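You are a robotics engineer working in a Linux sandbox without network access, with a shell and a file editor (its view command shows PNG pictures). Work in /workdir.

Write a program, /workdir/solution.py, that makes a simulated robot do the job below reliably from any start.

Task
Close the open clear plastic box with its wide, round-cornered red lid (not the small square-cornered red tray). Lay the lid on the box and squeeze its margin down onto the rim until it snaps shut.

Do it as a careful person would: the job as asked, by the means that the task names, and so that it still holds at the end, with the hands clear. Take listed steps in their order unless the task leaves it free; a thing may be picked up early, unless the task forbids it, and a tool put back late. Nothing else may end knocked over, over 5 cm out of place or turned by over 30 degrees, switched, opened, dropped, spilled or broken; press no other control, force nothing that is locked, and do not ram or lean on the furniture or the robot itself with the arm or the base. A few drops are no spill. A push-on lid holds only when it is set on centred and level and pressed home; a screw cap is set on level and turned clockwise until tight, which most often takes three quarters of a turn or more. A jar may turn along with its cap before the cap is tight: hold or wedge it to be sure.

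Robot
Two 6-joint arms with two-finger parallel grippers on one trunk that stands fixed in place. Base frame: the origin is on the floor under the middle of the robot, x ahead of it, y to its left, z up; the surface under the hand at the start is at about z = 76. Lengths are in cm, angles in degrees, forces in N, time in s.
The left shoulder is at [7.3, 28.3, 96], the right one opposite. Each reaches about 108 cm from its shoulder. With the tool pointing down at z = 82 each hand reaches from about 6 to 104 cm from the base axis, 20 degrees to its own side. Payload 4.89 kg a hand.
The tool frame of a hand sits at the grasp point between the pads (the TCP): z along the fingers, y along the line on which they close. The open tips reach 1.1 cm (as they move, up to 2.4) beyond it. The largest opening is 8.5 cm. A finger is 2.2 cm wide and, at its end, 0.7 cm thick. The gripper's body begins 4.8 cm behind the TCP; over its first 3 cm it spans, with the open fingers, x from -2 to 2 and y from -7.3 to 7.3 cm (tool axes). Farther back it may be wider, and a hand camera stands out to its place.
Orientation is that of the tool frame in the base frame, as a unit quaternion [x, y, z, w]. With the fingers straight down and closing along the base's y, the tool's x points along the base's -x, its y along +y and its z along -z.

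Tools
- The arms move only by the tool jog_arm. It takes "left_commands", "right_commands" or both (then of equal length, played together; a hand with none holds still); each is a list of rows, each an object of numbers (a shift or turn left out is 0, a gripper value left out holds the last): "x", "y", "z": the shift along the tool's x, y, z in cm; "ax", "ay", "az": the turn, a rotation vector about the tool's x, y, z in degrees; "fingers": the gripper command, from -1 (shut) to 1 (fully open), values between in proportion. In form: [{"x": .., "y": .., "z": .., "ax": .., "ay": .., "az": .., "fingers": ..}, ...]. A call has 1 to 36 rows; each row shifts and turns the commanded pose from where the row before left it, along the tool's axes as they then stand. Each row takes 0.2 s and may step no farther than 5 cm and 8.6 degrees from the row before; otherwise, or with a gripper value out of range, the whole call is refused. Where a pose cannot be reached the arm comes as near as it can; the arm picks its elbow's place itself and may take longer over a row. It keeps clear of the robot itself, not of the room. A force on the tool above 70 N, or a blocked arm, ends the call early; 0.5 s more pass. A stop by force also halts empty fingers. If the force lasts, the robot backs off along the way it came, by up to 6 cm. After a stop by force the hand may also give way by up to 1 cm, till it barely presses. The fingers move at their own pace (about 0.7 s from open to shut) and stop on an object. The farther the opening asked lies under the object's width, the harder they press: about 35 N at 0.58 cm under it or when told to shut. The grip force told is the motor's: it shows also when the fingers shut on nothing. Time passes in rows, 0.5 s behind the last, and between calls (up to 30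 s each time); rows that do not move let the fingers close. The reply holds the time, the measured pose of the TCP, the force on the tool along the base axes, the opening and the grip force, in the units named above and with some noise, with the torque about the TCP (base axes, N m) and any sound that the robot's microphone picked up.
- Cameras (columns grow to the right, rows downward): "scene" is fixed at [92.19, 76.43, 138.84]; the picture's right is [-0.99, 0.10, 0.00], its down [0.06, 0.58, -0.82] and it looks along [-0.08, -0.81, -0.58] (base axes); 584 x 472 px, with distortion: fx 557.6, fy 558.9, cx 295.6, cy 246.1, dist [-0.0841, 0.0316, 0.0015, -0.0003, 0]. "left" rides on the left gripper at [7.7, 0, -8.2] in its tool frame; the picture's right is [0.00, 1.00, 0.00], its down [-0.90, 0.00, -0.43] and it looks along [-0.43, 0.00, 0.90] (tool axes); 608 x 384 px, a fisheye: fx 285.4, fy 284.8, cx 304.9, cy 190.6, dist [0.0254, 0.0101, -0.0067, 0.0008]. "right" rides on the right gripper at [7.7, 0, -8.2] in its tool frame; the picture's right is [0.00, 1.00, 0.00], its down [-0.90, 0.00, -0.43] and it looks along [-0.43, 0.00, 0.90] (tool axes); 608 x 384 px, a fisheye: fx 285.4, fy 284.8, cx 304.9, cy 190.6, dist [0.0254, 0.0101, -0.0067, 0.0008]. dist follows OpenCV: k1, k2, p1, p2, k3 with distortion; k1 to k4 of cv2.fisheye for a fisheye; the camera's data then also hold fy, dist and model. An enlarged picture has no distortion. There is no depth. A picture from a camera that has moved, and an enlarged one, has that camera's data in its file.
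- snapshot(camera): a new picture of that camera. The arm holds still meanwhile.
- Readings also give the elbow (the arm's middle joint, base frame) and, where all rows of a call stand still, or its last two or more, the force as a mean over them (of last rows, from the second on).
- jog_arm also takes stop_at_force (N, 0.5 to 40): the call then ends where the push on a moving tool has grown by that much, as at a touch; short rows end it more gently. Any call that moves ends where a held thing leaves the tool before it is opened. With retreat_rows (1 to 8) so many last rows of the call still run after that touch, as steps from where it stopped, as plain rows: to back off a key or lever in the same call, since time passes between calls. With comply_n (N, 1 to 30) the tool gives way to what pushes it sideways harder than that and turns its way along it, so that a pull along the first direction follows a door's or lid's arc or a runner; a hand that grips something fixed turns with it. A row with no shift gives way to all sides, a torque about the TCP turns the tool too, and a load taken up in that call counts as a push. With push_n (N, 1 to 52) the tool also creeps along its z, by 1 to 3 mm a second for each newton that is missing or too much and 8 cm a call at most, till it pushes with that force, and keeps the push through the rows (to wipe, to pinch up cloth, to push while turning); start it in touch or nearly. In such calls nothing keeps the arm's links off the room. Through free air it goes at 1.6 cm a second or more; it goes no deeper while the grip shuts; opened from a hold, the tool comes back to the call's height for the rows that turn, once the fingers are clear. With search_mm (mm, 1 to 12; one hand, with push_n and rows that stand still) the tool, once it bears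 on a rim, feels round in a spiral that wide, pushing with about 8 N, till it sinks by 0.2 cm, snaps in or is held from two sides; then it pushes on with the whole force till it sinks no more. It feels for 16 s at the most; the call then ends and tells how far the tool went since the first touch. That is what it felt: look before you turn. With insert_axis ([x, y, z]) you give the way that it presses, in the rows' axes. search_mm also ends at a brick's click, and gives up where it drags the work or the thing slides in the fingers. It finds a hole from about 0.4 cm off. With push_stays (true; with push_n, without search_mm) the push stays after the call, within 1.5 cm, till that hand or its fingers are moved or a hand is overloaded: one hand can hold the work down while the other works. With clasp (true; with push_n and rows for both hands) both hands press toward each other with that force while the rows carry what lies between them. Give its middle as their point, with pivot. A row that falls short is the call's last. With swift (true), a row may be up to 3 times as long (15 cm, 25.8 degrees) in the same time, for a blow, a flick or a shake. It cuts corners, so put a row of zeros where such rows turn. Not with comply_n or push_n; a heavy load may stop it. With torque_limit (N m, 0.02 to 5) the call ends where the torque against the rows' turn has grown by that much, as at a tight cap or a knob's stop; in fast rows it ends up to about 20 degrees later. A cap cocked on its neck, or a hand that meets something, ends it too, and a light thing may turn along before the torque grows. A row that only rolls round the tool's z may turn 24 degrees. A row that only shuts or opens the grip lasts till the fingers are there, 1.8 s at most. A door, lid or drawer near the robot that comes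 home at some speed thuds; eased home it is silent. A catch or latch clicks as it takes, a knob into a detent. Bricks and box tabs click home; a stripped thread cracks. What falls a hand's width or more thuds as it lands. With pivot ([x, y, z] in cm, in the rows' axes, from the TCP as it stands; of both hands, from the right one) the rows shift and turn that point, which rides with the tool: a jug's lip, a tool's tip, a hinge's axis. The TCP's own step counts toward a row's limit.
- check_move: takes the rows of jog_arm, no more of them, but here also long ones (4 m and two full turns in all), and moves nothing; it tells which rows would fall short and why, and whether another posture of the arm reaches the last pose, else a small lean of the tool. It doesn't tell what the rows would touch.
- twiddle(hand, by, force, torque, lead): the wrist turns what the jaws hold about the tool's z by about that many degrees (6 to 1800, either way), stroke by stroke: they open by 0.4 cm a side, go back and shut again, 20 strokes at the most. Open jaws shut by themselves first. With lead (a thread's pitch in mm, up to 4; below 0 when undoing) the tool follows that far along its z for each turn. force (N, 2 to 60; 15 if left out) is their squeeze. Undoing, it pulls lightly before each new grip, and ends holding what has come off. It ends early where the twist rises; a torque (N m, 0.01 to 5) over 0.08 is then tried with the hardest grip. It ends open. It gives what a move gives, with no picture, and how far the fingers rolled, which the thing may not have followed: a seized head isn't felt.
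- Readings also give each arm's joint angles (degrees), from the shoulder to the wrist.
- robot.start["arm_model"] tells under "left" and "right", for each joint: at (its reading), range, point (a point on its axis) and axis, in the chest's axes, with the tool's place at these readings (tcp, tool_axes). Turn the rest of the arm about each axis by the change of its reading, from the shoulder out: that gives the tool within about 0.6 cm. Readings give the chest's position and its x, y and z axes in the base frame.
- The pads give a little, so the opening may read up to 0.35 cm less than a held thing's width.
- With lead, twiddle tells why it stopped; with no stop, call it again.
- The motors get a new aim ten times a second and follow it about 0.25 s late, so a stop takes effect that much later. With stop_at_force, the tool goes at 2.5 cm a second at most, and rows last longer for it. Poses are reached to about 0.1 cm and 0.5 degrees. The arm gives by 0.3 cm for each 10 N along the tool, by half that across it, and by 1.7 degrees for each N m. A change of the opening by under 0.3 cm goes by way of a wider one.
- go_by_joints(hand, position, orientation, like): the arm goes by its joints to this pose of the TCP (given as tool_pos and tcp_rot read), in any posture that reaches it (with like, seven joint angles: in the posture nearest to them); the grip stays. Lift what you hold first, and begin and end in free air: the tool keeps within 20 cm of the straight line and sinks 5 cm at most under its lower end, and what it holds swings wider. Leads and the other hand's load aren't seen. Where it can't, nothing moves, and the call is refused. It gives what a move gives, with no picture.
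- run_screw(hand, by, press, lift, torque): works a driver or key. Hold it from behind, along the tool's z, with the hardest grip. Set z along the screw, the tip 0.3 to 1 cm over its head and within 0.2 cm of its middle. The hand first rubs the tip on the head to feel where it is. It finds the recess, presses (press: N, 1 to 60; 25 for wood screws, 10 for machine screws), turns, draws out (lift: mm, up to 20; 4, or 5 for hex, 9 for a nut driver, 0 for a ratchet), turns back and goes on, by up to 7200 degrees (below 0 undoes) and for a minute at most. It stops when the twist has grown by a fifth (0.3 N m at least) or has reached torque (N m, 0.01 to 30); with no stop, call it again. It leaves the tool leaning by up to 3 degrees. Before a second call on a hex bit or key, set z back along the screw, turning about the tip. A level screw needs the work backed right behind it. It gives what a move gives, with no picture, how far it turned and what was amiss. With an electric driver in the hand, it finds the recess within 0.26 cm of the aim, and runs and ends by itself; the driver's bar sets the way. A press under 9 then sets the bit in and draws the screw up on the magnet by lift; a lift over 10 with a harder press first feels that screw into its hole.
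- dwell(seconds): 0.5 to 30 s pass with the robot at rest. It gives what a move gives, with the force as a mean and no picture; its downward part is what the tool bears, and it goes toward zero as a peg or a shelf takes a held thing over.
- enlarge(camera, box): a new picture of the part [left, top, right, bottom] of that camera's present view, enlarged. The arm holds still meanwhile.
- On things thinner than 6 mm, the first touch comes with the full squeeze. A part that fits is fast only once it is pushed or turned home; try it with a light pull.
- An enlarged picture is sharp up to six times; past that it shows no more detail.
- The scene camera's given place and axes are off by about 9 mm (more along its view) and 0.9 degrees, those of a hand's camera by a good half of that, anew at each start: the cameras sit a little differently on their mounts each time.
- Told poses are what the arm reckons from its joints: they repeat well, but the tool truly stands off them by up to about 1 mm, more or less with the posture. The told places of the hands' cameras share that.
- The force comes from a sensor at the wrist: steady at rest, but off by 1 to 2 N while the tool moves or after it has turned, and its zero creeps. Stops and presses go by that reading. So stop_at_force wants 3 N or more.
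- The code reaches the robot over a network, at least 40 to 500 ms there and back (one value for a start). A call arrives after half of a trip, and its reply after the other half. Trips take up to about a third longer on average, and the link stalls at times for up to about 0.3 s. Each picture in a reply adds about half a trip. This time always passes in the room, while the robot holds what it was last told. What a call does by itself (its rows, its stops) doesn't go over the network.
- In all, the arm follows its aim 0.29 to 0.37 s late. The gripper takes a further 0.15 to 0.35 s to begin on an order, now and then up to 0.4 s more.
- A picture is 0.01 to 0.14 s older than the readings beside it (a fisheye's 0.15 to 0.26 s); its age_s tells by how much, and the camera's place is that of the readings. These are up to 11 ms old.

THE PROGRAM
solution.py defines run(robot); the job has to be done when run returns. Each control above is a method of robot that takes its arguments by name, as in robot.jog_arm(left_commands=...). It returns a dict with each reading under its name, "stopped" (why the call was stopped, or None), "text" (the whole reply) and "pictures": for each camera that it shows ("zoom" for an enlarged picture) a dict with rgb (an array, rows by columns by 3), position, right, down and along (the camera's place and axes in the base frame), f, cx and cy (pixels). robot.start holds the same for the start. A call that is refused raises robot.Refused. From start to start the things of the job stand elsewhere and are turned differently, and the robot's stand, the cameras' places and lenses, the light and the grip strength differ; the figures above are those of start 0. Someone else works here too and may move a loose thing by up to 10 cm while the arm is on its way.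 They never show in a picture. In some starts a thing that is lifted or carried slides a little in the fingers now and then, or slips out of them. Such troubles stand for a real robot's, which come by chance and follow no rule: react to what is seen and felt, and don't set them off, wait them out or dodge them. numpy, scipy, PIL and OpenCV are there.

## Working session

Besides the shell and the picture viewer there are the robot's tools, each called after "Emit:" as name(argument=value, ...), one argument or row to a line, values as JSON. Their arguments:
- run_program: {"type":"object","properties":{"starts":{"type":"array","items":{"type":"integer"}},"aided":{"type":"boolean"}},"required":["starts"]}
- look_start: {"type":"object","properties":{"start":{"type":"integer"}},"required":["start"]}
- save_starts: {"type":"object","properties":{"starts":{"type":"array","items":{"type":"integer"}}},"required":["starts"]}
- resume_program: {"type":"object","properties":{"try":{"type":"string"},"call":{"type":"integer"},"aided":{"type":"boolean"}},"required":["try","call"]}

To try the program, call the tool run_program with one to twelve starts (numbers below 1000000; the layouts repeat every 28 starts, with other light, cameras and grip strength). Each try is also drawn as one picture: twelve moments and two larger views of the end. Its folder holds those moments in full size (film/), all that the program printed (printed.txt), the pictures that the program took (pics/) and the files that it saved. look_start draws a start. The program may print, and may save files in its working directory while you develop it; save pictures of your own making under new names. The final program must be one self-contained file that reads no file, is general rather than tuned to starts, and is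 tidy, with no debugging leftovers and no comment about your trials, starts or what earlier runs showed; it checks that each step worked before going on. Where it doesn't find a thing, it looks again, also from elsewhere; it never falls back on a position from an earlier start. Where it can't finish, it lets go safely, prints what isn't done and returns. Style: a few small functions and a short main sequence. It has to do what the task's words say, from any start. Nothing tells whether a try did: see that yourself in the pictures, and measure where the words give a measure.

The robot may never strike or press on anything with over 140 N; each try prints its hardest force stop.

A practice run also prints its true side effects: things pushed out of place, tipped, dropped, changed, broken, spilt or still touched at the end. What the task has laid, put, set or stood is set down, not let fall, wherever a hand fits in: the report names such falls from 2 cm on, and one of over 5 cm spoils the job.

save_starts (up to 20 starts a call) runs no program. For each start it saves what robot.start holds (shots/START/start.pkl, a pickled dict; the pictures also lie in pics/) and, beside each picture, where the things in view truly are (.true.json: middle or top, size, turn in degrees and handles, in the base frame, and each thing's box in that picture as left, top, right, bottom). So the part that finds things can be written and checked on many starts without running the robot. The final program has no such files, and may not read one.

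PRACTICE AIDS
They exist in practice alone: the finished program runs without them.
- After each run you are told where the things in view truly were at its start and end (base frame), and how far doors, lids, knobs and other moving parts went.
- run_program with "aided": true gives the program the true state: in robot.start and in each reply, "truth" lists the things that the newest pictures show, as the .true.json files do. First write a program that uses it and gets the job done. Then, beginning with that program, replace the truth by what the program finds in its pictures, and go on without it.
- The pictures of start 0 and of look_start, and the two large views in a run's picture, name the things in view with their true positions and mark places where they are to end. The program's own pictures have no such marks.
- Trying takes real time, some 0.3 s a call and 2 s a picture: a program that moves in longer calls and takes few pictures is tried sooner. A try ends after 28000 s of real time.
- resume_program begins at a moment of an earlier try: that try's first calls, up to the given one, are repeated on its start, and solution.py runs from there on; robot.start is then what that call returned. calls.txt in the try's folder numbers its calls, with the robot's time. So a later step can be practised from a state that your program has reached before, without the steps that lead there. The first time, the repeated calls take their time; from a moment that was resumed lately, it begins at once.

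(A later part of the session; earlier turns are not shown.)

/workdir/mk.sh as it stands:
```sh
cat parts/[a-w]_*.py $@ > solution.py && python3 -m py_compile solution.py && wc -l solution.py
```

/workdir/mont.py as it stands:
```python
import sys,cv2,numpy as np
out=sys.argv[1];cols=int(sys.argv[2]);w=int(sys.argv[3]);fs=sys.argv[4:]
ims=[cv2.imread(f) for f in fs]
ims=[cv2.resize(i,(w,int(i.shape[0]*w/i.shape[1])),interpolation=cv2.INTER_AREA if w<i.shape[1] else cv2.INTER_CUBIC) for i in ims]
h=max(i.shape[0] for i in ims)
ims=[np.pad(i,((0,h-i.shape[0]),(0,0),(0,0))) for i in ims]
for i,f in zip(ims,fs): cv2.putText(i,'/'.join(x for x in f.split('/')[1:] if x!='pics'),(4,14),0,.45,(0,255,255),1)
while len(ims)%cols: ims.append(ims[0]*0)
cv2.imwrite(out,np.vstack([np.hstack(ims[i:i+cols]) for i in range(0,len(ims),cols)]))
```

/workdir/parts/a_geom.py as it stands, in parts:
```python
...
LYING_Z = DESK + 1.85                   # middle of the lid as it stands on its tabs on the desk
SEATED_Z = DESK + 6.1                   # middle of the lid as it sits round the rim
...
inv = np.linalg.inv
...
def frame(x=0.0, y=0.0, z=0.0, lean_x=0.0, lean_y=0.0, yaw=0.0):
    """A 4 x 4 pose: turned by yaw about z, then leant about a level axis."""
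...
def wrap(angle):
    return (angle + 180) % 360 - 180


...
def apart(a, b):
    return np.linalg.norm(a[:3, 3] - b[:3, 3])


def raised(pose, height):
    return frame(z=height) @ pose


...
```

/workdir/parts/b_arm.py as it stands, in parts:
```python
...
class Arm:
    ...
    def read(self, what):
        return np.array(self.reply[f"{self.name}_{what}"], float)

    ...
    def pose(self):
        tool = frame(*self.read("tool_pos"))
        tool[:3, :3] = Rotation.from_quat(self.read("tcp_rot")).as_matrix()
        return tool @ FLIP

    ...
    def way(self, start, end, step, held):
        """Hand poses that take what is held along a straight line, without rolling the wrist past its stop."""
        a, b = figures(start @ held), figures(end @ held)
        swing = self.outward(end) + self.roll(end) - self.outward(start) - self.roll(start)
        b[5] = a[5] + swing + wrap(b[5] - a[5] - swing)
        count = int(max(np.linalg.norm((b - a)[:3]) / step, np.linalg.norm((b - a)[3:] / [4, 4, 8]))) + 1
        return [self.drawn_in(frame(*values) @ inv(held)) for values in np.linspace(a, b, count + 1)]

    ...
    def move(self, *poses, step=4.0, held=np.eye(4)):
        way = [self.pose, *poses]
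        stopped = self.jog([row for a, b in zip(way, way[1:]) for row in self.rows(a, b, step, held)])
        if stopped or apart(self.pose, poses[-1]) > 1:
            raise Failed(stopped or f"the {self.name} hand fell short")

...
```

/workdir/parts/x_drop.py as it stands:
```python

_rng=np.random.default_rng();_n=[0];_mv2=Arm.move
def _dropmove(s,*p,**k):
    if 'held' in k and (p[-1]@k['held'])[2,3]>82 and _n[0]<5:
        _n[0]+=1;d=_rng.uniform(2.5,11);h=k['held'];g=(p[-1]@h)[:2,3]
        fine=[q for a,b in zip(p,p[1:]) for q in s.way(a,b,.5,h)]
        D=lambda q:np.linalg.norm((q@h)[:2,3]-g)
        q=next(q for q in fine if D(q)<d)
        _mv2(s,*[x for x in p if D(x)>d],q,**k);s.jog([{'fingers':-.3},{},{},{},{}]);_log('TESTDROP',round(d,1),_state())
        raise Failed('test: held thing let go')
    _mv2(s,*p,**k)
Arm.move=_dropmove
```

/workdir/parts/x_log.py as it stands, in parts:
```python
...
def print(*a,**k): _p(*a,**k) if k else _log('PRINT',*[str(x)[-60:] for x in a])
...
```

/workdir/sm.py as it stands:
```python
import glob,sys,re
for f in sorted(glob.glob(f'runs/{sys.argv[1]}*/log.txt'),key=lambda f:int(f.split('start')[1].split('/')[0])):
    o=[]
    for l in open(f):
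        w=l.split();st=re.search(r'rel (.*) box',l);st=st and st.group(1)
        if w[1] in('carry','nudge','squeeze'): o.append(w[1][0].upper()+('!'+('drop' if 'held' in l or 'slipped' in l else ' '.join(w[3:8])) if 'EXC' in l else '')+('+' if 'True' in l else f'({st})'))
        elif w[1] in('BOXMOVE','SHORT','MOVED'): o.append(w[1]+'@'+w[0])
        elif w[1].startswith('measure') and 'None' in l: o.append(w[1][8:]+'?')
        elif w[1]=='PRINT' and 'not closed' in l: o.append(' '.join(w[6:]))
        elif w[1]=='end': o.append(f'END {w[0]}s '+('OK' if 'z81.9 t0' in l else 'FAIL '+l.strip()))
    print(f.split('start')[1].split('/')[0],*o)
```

Emit:
run_program(
  starts=[157,159,164,140,3,9,26,13],
  aided=true,
)

```text
start 157: the program ran to its end; ended at 238 s after 120 calls; force stops 0; side effects: none; picture: runs/043_start157/film.png
truly, at the start (base frame, cm): lidded plastic box middle [102.9, 27.8, 79.0], turned -50.0 degrees; lid middle [81.3, -7.8, 77.8], turned -135.0 degrees; flat digital scale tare button middle [79.1, -28.9, 77.9], slid to -0.0 (shut 0.0, open 0.2); brass hex nut middle [69.3, -36.8, 78.5], turned -133.0 degrees; M8 thread gauge middle [69.3, -36.8, 77.7], turned -133.0 degrees
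truly, at the end (base frame, cm): lidded plastic box middle [102.9, 27.8, 79.0], turned -50.0 degrees; thin hex bolt middle [56.1, -50.0, 77.8], turned -135.0 degrees; thick hex bolt middle [51.4, -54.7, 78.2], turned -135.0 degrees; beech bolt stand middle [53.7, -52.3, 77.2], turned -135.0 degrees; M6 thread gauge middle [63.6, -42.4, 77.7], turned -136.0 degrees; marker pen middle [62.2, -55.2, 76.9], turned -127.0 degrees; brass hex nut middle [69.3, -36.8, 78.5], turned -133.0 degrees; M8 thread gauge middle [69.3, -36.8, 77.7], turned -133.0 degrees
truly, parts that move: flat digital scale tare button slides from 0 (shut) to 2 (open) mm: -0 at the start, -0 to -0 on the way, -0 at the end

start 159: the program ran to its end; ended at 270 s after 160 calls; force stops 0; side effects: none; picture: runs/043_start159/film.png
truly, at the start (base frame, cm): lidded plastic box middle [96.9, 8.1, 79.0], turned -62.0 degrees; brass hex nut middle [69.3, -36.8, 78.5], turned -133.0 degrees; M8 thread gauge middle [69.3, -36.8, 77.7], turned -133.0 degrees; M6 thread gauge middle [63.6, -42.4, 77.7], turned -136.0 degrees; thin hex bolt middle [56.1, -50.0, 77.8], turned -135.0 degrees; flat digital scale tare button middle [79.1, -28.9, 77.9], slid to -0.0 (shut 0.0, open 0.2); beech bolt stand middle [53.7, -52.3, 77.2], turned -135.0 degrees; thick hex bolt middle [51.4, -54.7, 78.2], turned -135.0 degrees; lid middle [81.3, -7.8, 77.8], turned -135.0 degrees
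truly, at the end (base frame, cm): lidded plastic box middle [97.0, 8.1, 79.0], turned -62.0 degrees; thin hex bolt middle [56.1, -50.0, 77.8], turned -135.0 degrees; thick hex bolt middle [51.4, -54.7, 78.2], turned -135.0 degrees; beech bolt stand middle [53.7, -52.3, 77.2], turned -135.0 degrees; M6 thread gauge middle [63.6, -42.4, 77.7], turned -136.0 degrees; marker pen middle [62.2, -55.2, 76.9], turned -127.0 degrees; brass hex nut middle [69.3, -36.8, 78.5], turned -133.0 degrees; M8 thread gauge middle [69.3, -36.8, 77.7], turned -133.0 degrees
truly, parts that move: flat digital scale tare button slides from 0 (shut) to 2 (open) mm: -0 at the start, -0 to -0 on the way, -0 at the end

start 164: the program ran to its end; ended at 454 s after 237 calls; force stops 0; side effects: none; picture: runs/043_start164/film.png
truly, at the start (base frame, cm): lidded plastic box middle [98.1, 19.8, 79.0], turned -119.0 degrees; brass hex nut middle [76.4, -36.8, 78.5], turned -133.0 degrees; M8 thread gauge middle [76.4, -36.8, 77.7], turned -133.0 degrees; M6 thread gauge middle [70.7, -42.4, 77.7], turned -136.0 degrees
truly, at the end (base frame, cm): lidded plastic box middle [98.4, 20.1, 79.0], turned -119.0 degrees; thick hex bolt middle [58.5, -54.7, 78.2], turned -135.0 degrees; beech bolt stand middle [60.8, -52.3, 77.2], turned -135.0 degrees; M6 thread gauge middle [70.7, -42.4, 77.7], turned -136.0 degrees; marker pen middle [69.3, -55.1, 76.9], turned -127.0 degrees; brass hex nut middle [76.4, -36.8, 78.5], turned -133.0 degrees; M8 thread gauge middle [76.4, -36.8, 77.7], turned -133.0 degrees
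truly, parts that move: flat digital scale tare button slides from 0 (shut) to 2 (open) mm: -0 at the start, -0 to -0 on the way, -0 at the end; top tool pedestal drawer slides from 0 (shut) to 455 (open) mm: 0 at the start, 0 to 0 on the way, 0 at the end

start 140: the program ran to its end; ended at 426 s after 201 calls; force stops 0; side effects: none; picture: runs/043_start140/film.png
truly, at the start (base frame, cm): lidded plastic box middle [105.6, 22.9, 79.0], turned 138.0 degrees; lid middle [84.9, -11.3, 77.8], turned -135.0 degrees; brass hex nut middle [72.8, -40.3, 78.5], turned -133.0 degrees; M8 thread gauge middle [72.8, -40.3, 77.7], turned -133.0 degrees; flat digital scale tare button middle [82.7, -32.4, 77.9], slid to -0.0 (shut 0.0, open 0.2)
truly, at the end (base frame, cm): lidded plastic box middle [106.1, 22.7, 79.0], turned 137.0 degrees; thick hex bolt middle [54.9, -58.2, 78.2], turned -135.0 degrees; beech bolt stand middle [57.3, -55.9, 77.2], turned -135.0 degrees; M6 thread gauge middle [67.2, -45.9, 77.7], turned -136.0 degrees; marker pen middle [65.8, -58.7, 76.9], turned -127.0 degrees; M8 thread gauge middle [72.8, -40.3, 77.7], turned -133.0 degrees
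truly, parts that move: flat digital scale tare button slides from 0 (shut) to 2 (open) mm: -0 at the start, -0 to -0 on the way, -0 at the end; top tool pedestal drawer slides from 0 (shut) to 455 (open) mm: 0 at the start, 0 to 0 on the way, 0 at the end

start 3: the program ran to its end; ended at 1643 s after 679 calls; force stops 0; side effects: none; picture: runs/043_start3/film.png
truly, at the start (base frame, cm): lidded plastic box middle [84.1, 6.2, 79.0], turned 51.0 degrees; brass hex nut middle [72.8, -40.3, 78.5], turned -133.0 degrees; M8 thread gauge middle [72.8, -40.3, 77.7], turned -133.0 degrees; flat digital scale tare button middle [82.7, -32.4, 77.9], slid to -0.0 (shut 0.0, open 0.2); M6 thread gauge middle [67.2, -45.9, 77.7], turned -136.0 degrees; lid middle [84.9, -11.3, 77.8], turned -135.0 degrees; thin hex bolt middle [59.6, -53.5, 77.8], turned -135.0 degrees; beech bolt stand middle [57.3, -55.9, 77.2], turned -135.0 degrees; flat digital scale middle [92.6, -34.6, 76.9], turned -135.0 degrees; thick hex bolt middle [54.9, -58.2, 78.2], turned -135.0 degrees; marker pen middle [65.8, -58.7, 76.9], turned -127.0 degrees; bench sponge middle [84.2, -51.6, 77.6]
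truly, at the end (base frame, cm): lidded plastic box middle [84.1, 6.2, 79.0], turned 51.0 degrees; thin hex bolt middle [59.6, -53.5, 77.8], turned -135.0 degrees; thick hex bolt middle [54.9, -58.2, 78.2], turned -135.0 degrees; beech bolt stand middle [57.3, -55.9, 77.2], turned -135.0 degrees; M6 thread gauge middle [67.2, -45.9, 77.7], turned -136.0 degrees; brass hex nut middle [72.8, -40.3, 78.5], turned -133.0 degrees; marker pen middle [65.8, -58.7, 76.9], turned -127.0 degrees; M8 thread gauge middle [72.8, -40.3, 77.7], turned -133.0 degrees
truly, parts that move: flat digital scale tare button slides from 0 (shut) to 2 (open) mm: -0 at the start, -0 to -0 on the way, -0 at the end

start 9: the program ran to its end; ended at 830 s after 377 calls; force stops 0; side effects: none; picture: runs/043_start9/film.png
truly, at the start (base frame, cm): lidded plastic box middle [99.1, -2.5, 79.0], turned 49.0 degrees; brass hex nut middle [69.3, -43.8, 78.5], turned -133.0 degrees; M8 thread gauge middle [69.3, -43.8, 77.7], turned -133.0 degrees; flat digital scale tare button middle [79.1, -36.0, 77.9], slid to -0.0 (shut 0.0, open 0.2); M6 thread gauge middle [63.6, -49.5, 77.7], turned -136.0 degrees; lid middle [81.3, -14.8, 77.8], turned -135.0 degrees; thin hex bolt middle [56.1, -57.0, 77.8], turned -135.0 degrees; beech bolt stand middle [53.8, -59.4, 77.2], turned -135.0 degrees; flat digital scale middle [89.1, -38.2, 76.9], turned -135.0 degrees; thick hex bolt middle [51.4, -61.7, 78.2], turned -135.0 degrees; bench sponge middle [80.6, -55.1, 77.6]; marker pen middle [62.2, -62.2, 76.9], turned -127.0 degrees
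truly, at the end (base frame, cm): lidded plastic box middle [99.9, -1.8, 79.0], turned 48.0 degrees; thin hex bolt middle [56.1, -57.0, 77.8], turned -135.0 degrees; M6 thread gauge middle [63.6, -49.5, 77.7], turned -136.0 degrees; thick hex bolt middle [51.4, -61.7, 78.2], turned -135.0 degrees; beech bolt stand middle [53.8, -59.4, 77.2], turned -135.0 degrees; brass hex nut middle [69.3, -43.8, 78.5], turned -133.0 degrees; M8 thread gauge middle [69.3, -43.8, 77.7], turned -133.0 degrees; marker pen middle [62.2, -62.2, 76.9], turned -127.0 degrees; flat digital scale tare button middle [79.1, -36.0, 77.9], slid to -0.0 (shut 0.0, open 0.2)
truly, parts that move: flat digital scale tare button slides from 0 (shut) to 2 (open) mm: -0 at the start, -0 to -0 on the way, -0 at the end; glass cleaner bottle trigger turns from 0 (shut) to 20 (open) degrees: -0 at the start, -0 to -0 on the way, -0 at the end

start 26: the program ran to its end; ended at 373 s after 208 calls; force stops 0; side effects: none; picture: runs/043_start26/film.png
truly, at the start (base frame, cm): lidded plastic box middle [74.4, 28.2, 79.0], turned 54.0 degrees; lid middle [78.0, -33.0, 77.8], turned -90.0 degrees; black hex nut middle [87.0, 26.7, 76.7], turned -70.0 degrees; thin hex bolt middle [86.6, 30.8, 76.8], turned -12.0 degrees; undersize washer middle [86.9, 22.8, 76.5], turned -90.0 degrees; blue goods tray middle [89.0, 27.0, 77.1], turned -90.0 degrees; long hex bolt middle [91.0, 31.0, 76.9], turned 10.0 degrees; large washer middle [91.0, 23.0, 76.5], turned -90.0 degrees; pen middle [87.5, 45.0, 76.5], turned -94.0 degrees
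truly, at the end (base frame, cm): lidded plastic box middle [71.7, 30.1, 79.0], turned 65.0 degrees; lid middle [71.7, 30.1, 81.9], turned -115.0 degrees
truly, parts that move: flat digital scale tare button slides from 0 (shut) to 2 (open) mm: -0 at the start, -0 to -0 on the way, -0 at the end; clear lot key slides from 0 (shut) to 4 (open) mm: -0 at the start, -0 to -0 on the way, -0 at the end; add to lot key slides from 0 (shut) to 4 (open) mm: -0 at the start, -0 to -0 on the way, -0 at the end; field knob turns from -35 (shut) to 35 (open) degrees: -35 at the start, -35 to -35 on the way, -35 at the end; top lamp switch turns from -22 (shut) to 22 (open) degrees: 22 at the start, 22 to 22 on the way, 22 at the end; measure key slides from 0 (shut) to 4 (open) mm: -0 at the start, -0 to -0 on the way, -0 at the end; back light switch turns from -22 (shut) to 22 (open) degrees: 22 at the start, 22 to 22 on the way, 22 at the end; count key slides from 0 (shut) to 4 (open) mm: -0 at the start, -0 to -0 on the way, -0 at the end

start 13: the program ran to its end; ended at 1125 s after 663 calls; force stops 0; side effects: lot box was pushed out of place; picture: runs/043_start13/film.png
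truly, at the start (base frame, cm): lidded plastic box middle [100.3, 16.7, 79.0], turned 79.0 degrees; brass hex nut middle [69.3, -36.8, 78.5], turned -133.0 degrees; flat digital scale tare button middle [79.1, -28.9, 77.9], slid to -0.0 (shut 0.0, open 0.2); M8 thread gauge middle [69.3, -36.8, 77.7], turned -133.0 degrees; M6 thread gauge middle [63.6, -42.4, 77.7], turned -136.0 degrees; lid middle [81.3, -7.8, 77.8], turned -135.0 degrees; flat digital scale middle [89.1, -31.1, 76.9], turned -135.0 degrees; thin hex bolt middle [56.1, -50.0, 77.8], turned -135.0 degrees; bench sponge middle [80.6, -48.1, 77.6]; beech bolt stand middle [53.7, -52.3, 77.2], turned -135.0 degrees; marker pen middle [62.2, -55.1, 76.9], turned -127.0 degrees; glass cleaner bottle trigger middle [90.6, -55.3, 94.0], turned to -0.0 degrees (shut 0.0, open 20.0); thick hex bolt middle [51.4, -54.7, 78.2], turned -135.0 degrees; glass cleaner bottle middle [89.1, -58.0, 87.2], turned -120.0 degrees
truly, at the end (base frame, cm): lidded plastic box middle [101.8, 9.1, 79.0], turned 66.0 degrees; thin hex bolt middle [56.1, -50.0, 77.8], turned -135.0 degrees; thick hex bolt middle [51.4, -54.7, 78.2], turned -135.0 degrees; beech bolt stand middle [53.7, -52.3, 77.2], turned -135.0 degrees; M6 thread gauge middle [63.6, -42.4, 77.7], turned -136.0 degrees; marker pen middle [62.2, -55.1, 76.9], turned -127.0 degrees; brass hex nut middle [69.3, -36.8, 78.5], turned -133.0 degrees; M8 thread gauge middle [69.3, -36.8, 77.7], turned -133.0 degrees; bench sponge middle [80.6, -48.1, 77.6]
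truly, parts that move: flat digital scale tare button slides from 0 (shut) to 2 (open) mm: -0 at the start, -0 to -0 on the way, -0 at the end; glass cleaner bottle trigger turns from 0 (shut) to 20 (open) degrees: -0 at the start, -0 to -0 on the way, -0 at the end
```

```bash
cd /workdir && python3 sm.py 043
```

```text
3 C!drop(-9.3 -13.6 -21 z76.8 t180) C!the fingers didn't meet the(-9.4 -13.7 -21 z76.8 t180) C!the fingers didn't meet the(-9.4 -13.7 -21 z76.8 t180) C!the fingers didn't meet the(-9.4 -13.7 -21 z76.8 t180) C!the fingers didn't meet the(-9.4 -13.7 -21 z76.8 t180) C!the fingers didn't meet the(-9.4 -13.7 -21 z76.8 t180) C!the fingers didn't meet the(-9.4 -13.7 -21 z76.8 t180) C!the fingers didn't meet the(-9.4 -13.7 -21 z76.8 t180) C!the fingers didn't meet the(-9.4 -13.7 -21 z76.8 t180) C!the fingers didn't meet the(-9.5 -14.0 -21 z76.8 t180) C!the fingers didn't meet the(-9.5 -14.0 -21 z76.8 t180) C!the fingers didn't meet the(-9.5 -14.0 -21 z76.8 t180) C!the fingers didn't meet the(-9.5 -14.0 -21 z76.8 t180) C!the fingers didn't meet the(-9.5 -14.0 -21 z76.8 t180) C!the fingers didn't meet the(-9.5 -14.0 -21 z76.8 t180) C!the fingers didn't meet the(-9.5 -14.0 -21 z76.8 t180) C!the fingers didn't meet the(-9.5 -14.0 -21 z76.8 t180) C!the fingers didn't meet the(-9.5 -14.0 -21 z76.8 t180) C!the fingers didn't meet the(-9.5 -14.0 -21 z76.8 t180) C!the fingers didn't meet the(-9.5 -14.0 -21 z76.8 t180) C!the fingers didn't meet the(-9.5 -14.0 -21 z76.8 t180) C!the fingers didn't meet the(-9.5 -14.0 -21 z76.8 t180) C!the fingers didn't meet the(-9.5 -14.0 -21 z76.8 t180) C!the fingers didn't meet the(-9.5 -14.0 -21 z76.8 t180) C!the fingers didn't meet the(-9.5 -14.0 -21 z76.8 t180) C!the fingers didn't meet the(-9.5 -14.0 -21 z76.8 t180) C!the fingers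 didn't meet the(-9.5 -14.0 -21 z76.8 t180) C!the fingers didn't meet the(-9.5 -14.0 -21 z76.8 t180) C!the fingers didn't meet the(-9.5 -14.0 -21 z76.8 t180) C!the fingers didn't meet the(-9.5 -14.0 -21 z76.8 t180) closed: the lid didn't snap shut END 1643s FAIL 1643 end | rel -9.5 -14.0 -21 z76.8 t180 box 84.1 6.2 51 t0
9 C!drop(-10.4 1.4 -5 z81.0 t22) C(-21.6 4.6 -7 z78.2 t9) C!drop(-9.5 2.2 0 z81.3 t24) C(-21.0 5.4 -4 z77.8 t0) C!drop(-9.8 2.6 -11 z81.1 t22) C!the fingers missed the lid's(-9.8 3.7 -13 z81.1 t24) C(-21.1 5.5 -4 z77.8 t0) C!drop(-21.3 5.0 -4 z77.8 t0) C!drop(-9.7 2.9 -9 z81.1 t23) C(-21.2 5.7 -4 z77.8 t0) C(-0.4 0.2 0 z83.1 t10) N(0.0 0.0 0 z82.1 t0) S(0.0 0.0 0 z81.9 t0) END 830s OK
13 C!drop(-27.7 14.1 -33 z77.8 t0) BOXMOVE@91 C!drop(-5.2 2.7 -8 z82.3 t15) C!the fingers didn't meet the(-5.6 4.6 -12 z81.7 t43) C!the fingers missed the lid's(-6.0 7.0 15 z80.4 t38) C!drop(-6.4 10.3 16 z76.8 t180) C!the fingers didn't meet the(-6.4 10.3 16 z76.8 t180) C!the fingers didn't meet the(-6.4 10.3 16 z76.8 t180) C!the fingers didn't meet the(-6.4 10.3 16 z76.8 t180) C!the fingers didn't meet the(-6.4 10.3 16 z76.8 t180) C!the fingers didn't meet the(-6.4 10.3 16 z76.8 t180) C!the fingers didn't meet the(-6.4 10.3 16 z76.8 t180) C!the fingers didn't meet the(-6.4 10.3 16 z76.8 t180) C!the fingers didn't meet the(-6.4 10.3 16 z76.8 t180) C!the fingers didn't meet the(-6.4 10.3 16 z76.8 t180) C!the fingers didn't meet the(-6.4 10.3 16 z76.8 t180) C!the fingers didn't meet the(-6.4 10.3 16 z76.8 t180) C!the fingers didn't meet the(-6.4 10.3 16 z76.8 t180) C!the fingers didn't meet the(-6.4 10.3 16 z76.8 t180) C!the fingers didn't meet the(-6.4 10.3 16 z76.8 t180) C!the fingers didn't meet the(-6.4 10.3 16 z76.8 t180) C!the fingers didn't meet the(-6.4 10.3 16 z76.8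 t180) C!the fingers didn't meet the(-6.4 10.3 16 z76.8 t180) C!the fingers didn't meet the(-6.4 10.3 16 z76.8 t180) C!the fingers didn't meet the(-6.4 10.3 16 z76.8 t180) C!the fingers didn't meet the(-6.4 10.3 16 z76.8 t180) C!the fingers didn't meet the(-6.4 10.3 16 z76.8 t180) C!the fingers didn't meet the(-6.4 10.3 16 z76.8 t180) C!the fingers didn't meet the(-6.4 10.3 16 z76.8 t180) C!the fingers didn't meet the(-6.4 10.3 16 z76.8 t180) C!the fingers didn't meet the(-6.4 10.3 16 z76.8 t180) closed: the lid didn't snap shut END 1125s FAIL 1125 end | rel -6.4 10.3 16 z76.8 t180 box 101.8 9.1 66 t0
26 C!drop(-5.9 -7.0 -17 z79.8 t40) C!drop(-5.5 -7.2 -14 z79.8 t40) C!drop(-3.3 -6.4 -8 z80.1 t47) BOXMOVE@187 C!the fingers missed the lid's(-3.2 -8.0 -6 z79.8 t40) C!drop(-2.4 -6.9 -9 z80.0 t44) C!drop(-3.0 -7.3 -11 z79.8 t40) C(-0.6 -0.1 0 z82.8 t7) N(0.0 -0.1 0 z82.1 t0) S(0.0 0.0 0 z81.9 t0) END 373s OK
140 C!drop(-5.6 30.3 -74 z77.8 t0) C!drop(0.7 7.0 -4 z80.0 t44) C(-8.0 39.5 88 z77.8 t0) C!drop(-6.4 32.8 -79 z77.8 t0) C!drop(-5.9 31.3 -73 z77.8 t0) C!drop(-4.0 23.6 -56 z77.8 t0) C(0.6 0.1 0 z82.8 t7) N(0.0 0.0 0 z82.1 t0) S(0.0 0.0 0 z81.9 t0) END 426s OK
157 C!drop(-2.1 -16.7 -9 z76.8 t180) C!the fingers didn't meet the(-2.1 -16.7 -9 z76.8 t180) C!the fingers didn't meet the(-2.1 -16.7 -9 z76.8 t180) C!the fingers didn't meet the(-2.1 -16.7 -9 z76.8 t180) C!the fingers didn't meet the(-2.1 -16.7 -9 z76.8 t180) closed: the lid lies upside down END 238s FAIL 238 end | rel -2.1 -16.7 -9 z76.8 t180 box 102.9 27.8 -50 t0
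159 C!drop(5.8 -21.7 -75 z77.8 t0) C!drop(-1.2 -14.9 -1 z76.8 t180) C!the fingers didn't meet the(-1.2 -14.9 -1 z76.8 t180) C!the fingers didn't meet the(-1.2 -14.9 -1 z76.8 t180) C!the fingers didn't meet the(-1.2 -14.9 -1 z76.8 t180) C!the fingers didn't meet the(-1.2 -14.9 -1 z76.8 t180) C!the fingers didn't meet the(-1.2 -14.9 -1 z76.8 t180) closed: the lid lies upside down END 270s FAIL 270 end | rel -1.2 -14.9 -1 z76.8 t180 box 97.0 8.1 -62 t0
164 C!drop(26.4 4.6 -15 z77.8 t0) C!drop(9.4 2.1 -9 z81.3 t25) C(28.8 4.8 -16 z77.8 t0) C!drop(21.1 3.4 -11 z77.8 t0) C!drop(18.8 1.4 -6 z77.8 t0) C!drop(5.5 -0.3 -1 z82.4 t11) C!the fingers didn't meet the(6.5 0.1 -4 z82.5 t22) C!the fingers didn't meet the(9.5 -0.1 -4 z81.2 t24) C!drop(10.3 -0.1 -2 z81.0 t22) C!drop(29.1 4.7 -17 z77.8 t0) C!drop(6.7 6.7 -18 z79.8 t40) closed: no hand can get at the lid END 454s FAIL 454 end | rel 6.7 6.7 -18 z79.8 t40 box 98.4 20.1 -119 t0
```

```bash
cd /workdir; python3 - <<'E'
s=open('sm.py').read()
s=s.replace("    print(f.split","    o=[x.replace(\"the fingers didn't meet the\",'nomeet').replace(\"the fingers missed the lid's\",'miss') for i,x in enumerate(o) if i==0 or x!=o[i-1]]\n    print(f.split").replace("'FAIL '+l.strip()","'FAIL'")
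open('sm.py','w').write(s)
E
grep -v "rims\|PRINT\|measure_box\|pinch EXC" runs/043_start13/log.txt | sed -n 5,20p | cut -c1-140; echo; grep  "choose\|pinch\|BOXM\|measure_lid" runs/043_start26/log.txt | sed -n 4,14p | cut -c1-140; grep -h measure_lid runs/043_start{157,159,3}/log.txt | sed -n '3,6p;10,13p;16,18p'
```

```text
85 pinch dz 0.02 gap 1.19
91 BOXMOVE [100.3, 16.7, 79.0] [100.7, 9.1, 79.0]
91 TESTDROP 4.7 | rel -5.2 2.7 -8 z82.3 t15 box 100.7 9.1 61 t0
92 carry EXC test: held thing let go | rel -5.2 2.7 -8 z82.3 t15 box 100.7 9.1 61 t0
105 choose left tilt10 roll-106 tilt9 roll-101 at [ 26.  -18.2]
118 carry EXC the fingers didn't meet the lid | rel -5.6 4.6 -12 z81.7 t43 box 101.2 9.1 63 t0
129 choose right tilt23 roll111 tilt24 roll113 at [ 33.4 -19.2]
148 carry EXC the fingers missed the lid's margin | rel -6.0 7.0 15 z80.4 t38 box 101.5 9.1 65 t0
229 choose left tilt39 roll104 tilt15 roll-79 at [ 0.4 -4.3]
239 pinch dz 0.15 gap 1.19
242 TESTDROP 5.9 | rel -6.4 10.3 16 z76.8 t180 box 101.8 9.1 66 t0
244 carry EXC test: held thing let go | rel -6.4 10.3 16 z76.8 t180 box 101.8 9.1 66 t0
306 choose left tilt20 roll20 tilt34 roll-1 at [-8.5 -0.9]
316 carry EXC the fingers didn't meet the lid | rel -6.4 10.3 16 z76.8 t180 box 101.8 9.1 66 t0
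339 choose left tilt23 roll20 tilt34 roll-1 at [-8.5 -0.9]
349 carry EXC the fingers didn't meet the lid | rel -6.4 10.3 16 z76.8 t180 box 101.8 9.1 66 t0

111 pinch dz -0.02 gap 1.21
139 choose left tilt19 roll-37 tilt22 roll-32 at [ 7.1 -1. ]
150 pinch dz 0.01 gap 1.21
178 choose left tilt23 roll-34 tilt25 roll-32 at [ 7.1 -1. ]
187 BOXMOVE [74.0, 28.4, 79.0] [72.6, 29.2, 79.0]
189 pinch EXC the fingers missed the lid's margin | rel -3.2 -8.0 -6 z79.8 t40 box 72.6 29.2 59 t0
214 choose left tilt19 roll-26 tilt22 roll-27 at [ 7.1 -1. ]
226 pinch dz -0.00 gap 1.21
255 choose left tilt23 roll-29 tilt22 roll-26 at [ 7.1 -1. ]
268 pinch dz -0.33 gap 1.21
295 choose left tilt20 roll-26 tilt22 roll-21 at [ 7.1 -1. ]
```

```bash
cd /workdir && grep -v "rims\|PRINT" runs/043_start13/log.txt | sed -n 1,5p | cut -c1-150; d=runs/043_start157/pics; f=($(ls $d/*zoom.png)); g=($(ls runs/043_start3/pics/*zoom.png)); python3 mont.py my/m.png 3 400 ${f[6]} ${f[7]} ${f[8]} ${g[6]} ${g[7]} ${g[8]}
```

```text
33 choose left tilt21 roll-16 tilt22 roll0 at [-8.4  1. ]
46 pinch dz 0.02 gap 1.19
49 carry EXC stopped in row 7 (left hand): the held thing left the tool; the comman | rel -27.7 14.1 -33 z77.8 t0 box 100.3 16.7 79 t0
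75 choose left tilt21 roll-15 tilt22 roll1 at [-8.4  1. ]
85 pinch dz 0.02 gap 1.19
```

View /workdir/my/m.png

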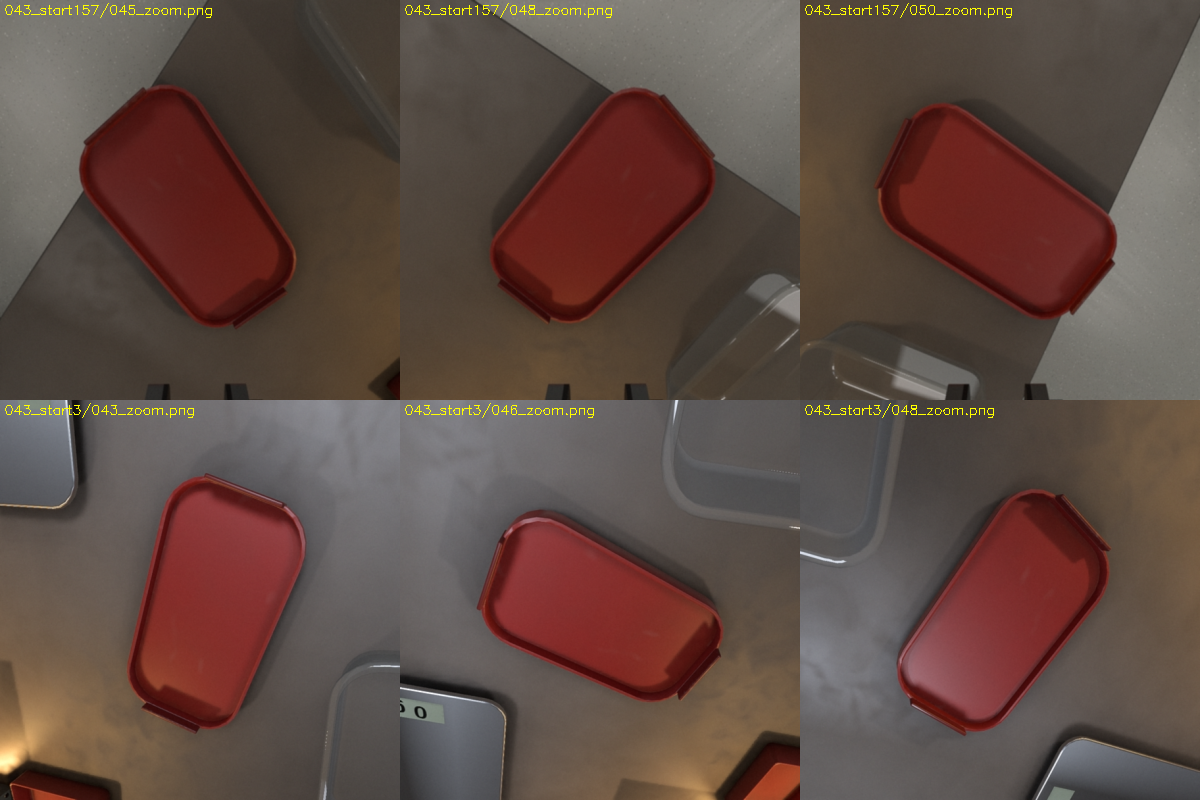

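```bash
cd /workdir && awk '$2>80 && $2<94' runs/043_start13/calls.txt; cat > parts/x_t.py <<'E'

def run(robot):
    a=Arm(robot,'left');T=lambda:{t['name']:t for t in a.reply['truth']};f=open('log.txt','w')
    def show(): t=T();print(a.reply['time'],np.round(a.pose[:3,3]),[(t[n]['centre'],t[n]['yaw'],t[n]['tilt']) for n in('lid','lidded plastic box') if n in t],file=f,flush=True)
    show();l=T()['lid'];lid=frame(*l['centre'],yaw=l['yaw']);seat=frame(100.3,16.7,82.1,yaw=79)
    if abs(wrap(l['yaw']-79))>90: lid=lid@frame(yaw=180)
    held=inv(a.pose)@lid;end=seat@frame(-.6,0,.8,lean_y=-6.5)@inv(held)
    for h in a.way(a.pose,end,3.5,held):
        z=SEATED_Z+4 if apart(h@held,seat)<21 else LYING_Z+3.3
        a.move(raised(h,z-(h@held)[2,3]),held=held);show()
E
sh mk.sh parts/x_t.py
```

```text
46 82.3 s jog_arm
47 83.2 s jog_arm
48 84.9 s jog_arm
49 88.7 s jog_arm
50 90.8 s jog_arm
51 92.2 s jog_arm
593 solution.py
```

Emit:
resume_program(
  try="043_start13",
  call=48,
  aided=true,
)

```text
start 13: the program ran to its end; ended at 94 s after 10 calls; force stops 0; side effects: lot box/cap is still touched; picture: runs/044_start13/film.png
truly, at the start (base frame, cm): lidded plastic box middle [100.3, 16.7, 79.0], turned 79.0 degrees; brass hex nut middle [69.3, -36.8, 78.5], turned -133.0 degrees; flat digital scale tare button middle [79.1, -28.9, 77.9], slid to -0.0 (shut 0.0, open 0.2); M8 thread gauge middle [69.3, -36.8, 77.7], turned -133.0 degrees; M6 thread gauge middle [63.6, -42.4, 77.7], turned -136.0 degrees; lid middle [81.3, -7.8, 77.8], turned -135.0 degrees; flat digital scale middle [89.1, -31.1, 76.9], turned -135.0 degrees; thin hex bolt middle [56.1, -50.0, 77.8], turned -135.0 degrees; bench sponge middle [80.6, -48.1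, 77.6]; beech bolt stand middle [53.7, -52.3, 77.2], turned -135.0 degrees; marker pen middle [62.2, -55.1, 76.9], turned -127.0 degrees; glass cleaner bottle trigger middle [90.6, -55.3, 94.0], turned to -0.0 degrees (shut 0.0, open 20.0); thick hex bolt middle [51.4, -54.7, 78.2], turned -135.0 degrees; glass cleaner bottle middle [89.1, -58.0, 87.2], turned -120.0 degrees
truly, at the end (base frame, cm): lidded plastic box middle [100.3, 16.7, 79.0], turned 79.0 degrees; lid middle [100.2, 16.0, 86.1], turned -101.0 degrees; green pass tray middle [117.3, 5.0, 77.4], turned -135.0 degrees; red reject tray middle [111.9, -0.4, 77.4], turned -135.0 degrees; thick hex bolt middle [51.4, -54.7, 78.2], turned -135.0 degrees; beech bolt stand middle [53.7, -52.3, 77.2], turned -135.0 degrees; blue goods tray middle [131.5, 26.9, 77.1], turned -135.0 degrees; M6 thread gauge middle [63.6, -42.4, 77.7], turned -136.0 degrees; marker pen middle [62.2, -55.1, 76.9], turned -127.0 degrees; brass hex nut middle [69.3, -36.8, 78.5], turned -133.0 degrees; M8 thread gauge middle [69.3, -36.8, 77.7], turned -133.0 degrees; small orange block middle [115.5, -12.0, 83.3], turned -107.0 degrees
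truly, parts that move: flat digital scale tare button slides from 0 (shut) to 2 (open) mm: -0 at the start, -0 to -0 on the way, -0 at the end; glass cleaner bottle trigger turns from 0 (shut) to 20 (open) degrees: -0 at the start, -0 to -0 on the way, -0 at the end
```

```bash
cd /workdir && cat runs/044*/log.txt
```

```text
84.9 [87. -2. 81.] [([81.3, -7.8, 77.8], -134.0, 0), ([100.3, 16.7, 79.0], 79.0, 0)]
85.8 [87. -2. 84.] [([81.2, -7.9, 81.2], -134.0, 0), ([100.3, 16.7, 79.0], 79.0, 0)]
86.7 [89.  1. 84.] [([83.5, -5.2, 81.2], -130.0, 1), ([100.3, 16.7, 79.0], 79.0, 0)]
87.6 [90.  4. 84.] [([85.5, -2.4, 81.2], -127.0, 1), ([100.3, 16.7, 79.0], 79.0, 0)]
88.5 [92.  7. 85.] [([87.6, 0.0, 81.2], -123.0, 2), ([100.3, 16.7, 79.0], 79.0, 0)]
89.6 [94. 10. 90.] [([89.7, 2.8, 86.1], -120.0, 3), ([100.3, 16.7, 79.0], 79.0, 0)]
90.5 [95. 12. 90.] [([91.7, 5.5, 86.2], -116.0, 4), ([100.3, 16.7, 79.0], 79.0, 0)]
91.3 [97. 15. 90.] [([93.9, 8.1, 86.1], -112.0, 4), ([100.3, 16.7, 79.0], 79.0, 0)]
92.2 [98. 18. 90.] [([96.0, 10.8, 86.2], -109.0, 5), ([100.3, 16.7, 79.0], 79.0, 0)]
93.3 [100.  21.  90.] [([98.1, 13.4, 86.1], -105.0, 6), ([100.3, 16.7, 79.0], 79.0, 0)]
94.2 [102.  23.  90.] [([100.2, 16.0, 86.2], -101.0, 7), ([100.3, 16.7, 79.0], 79.0, 0)]
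```

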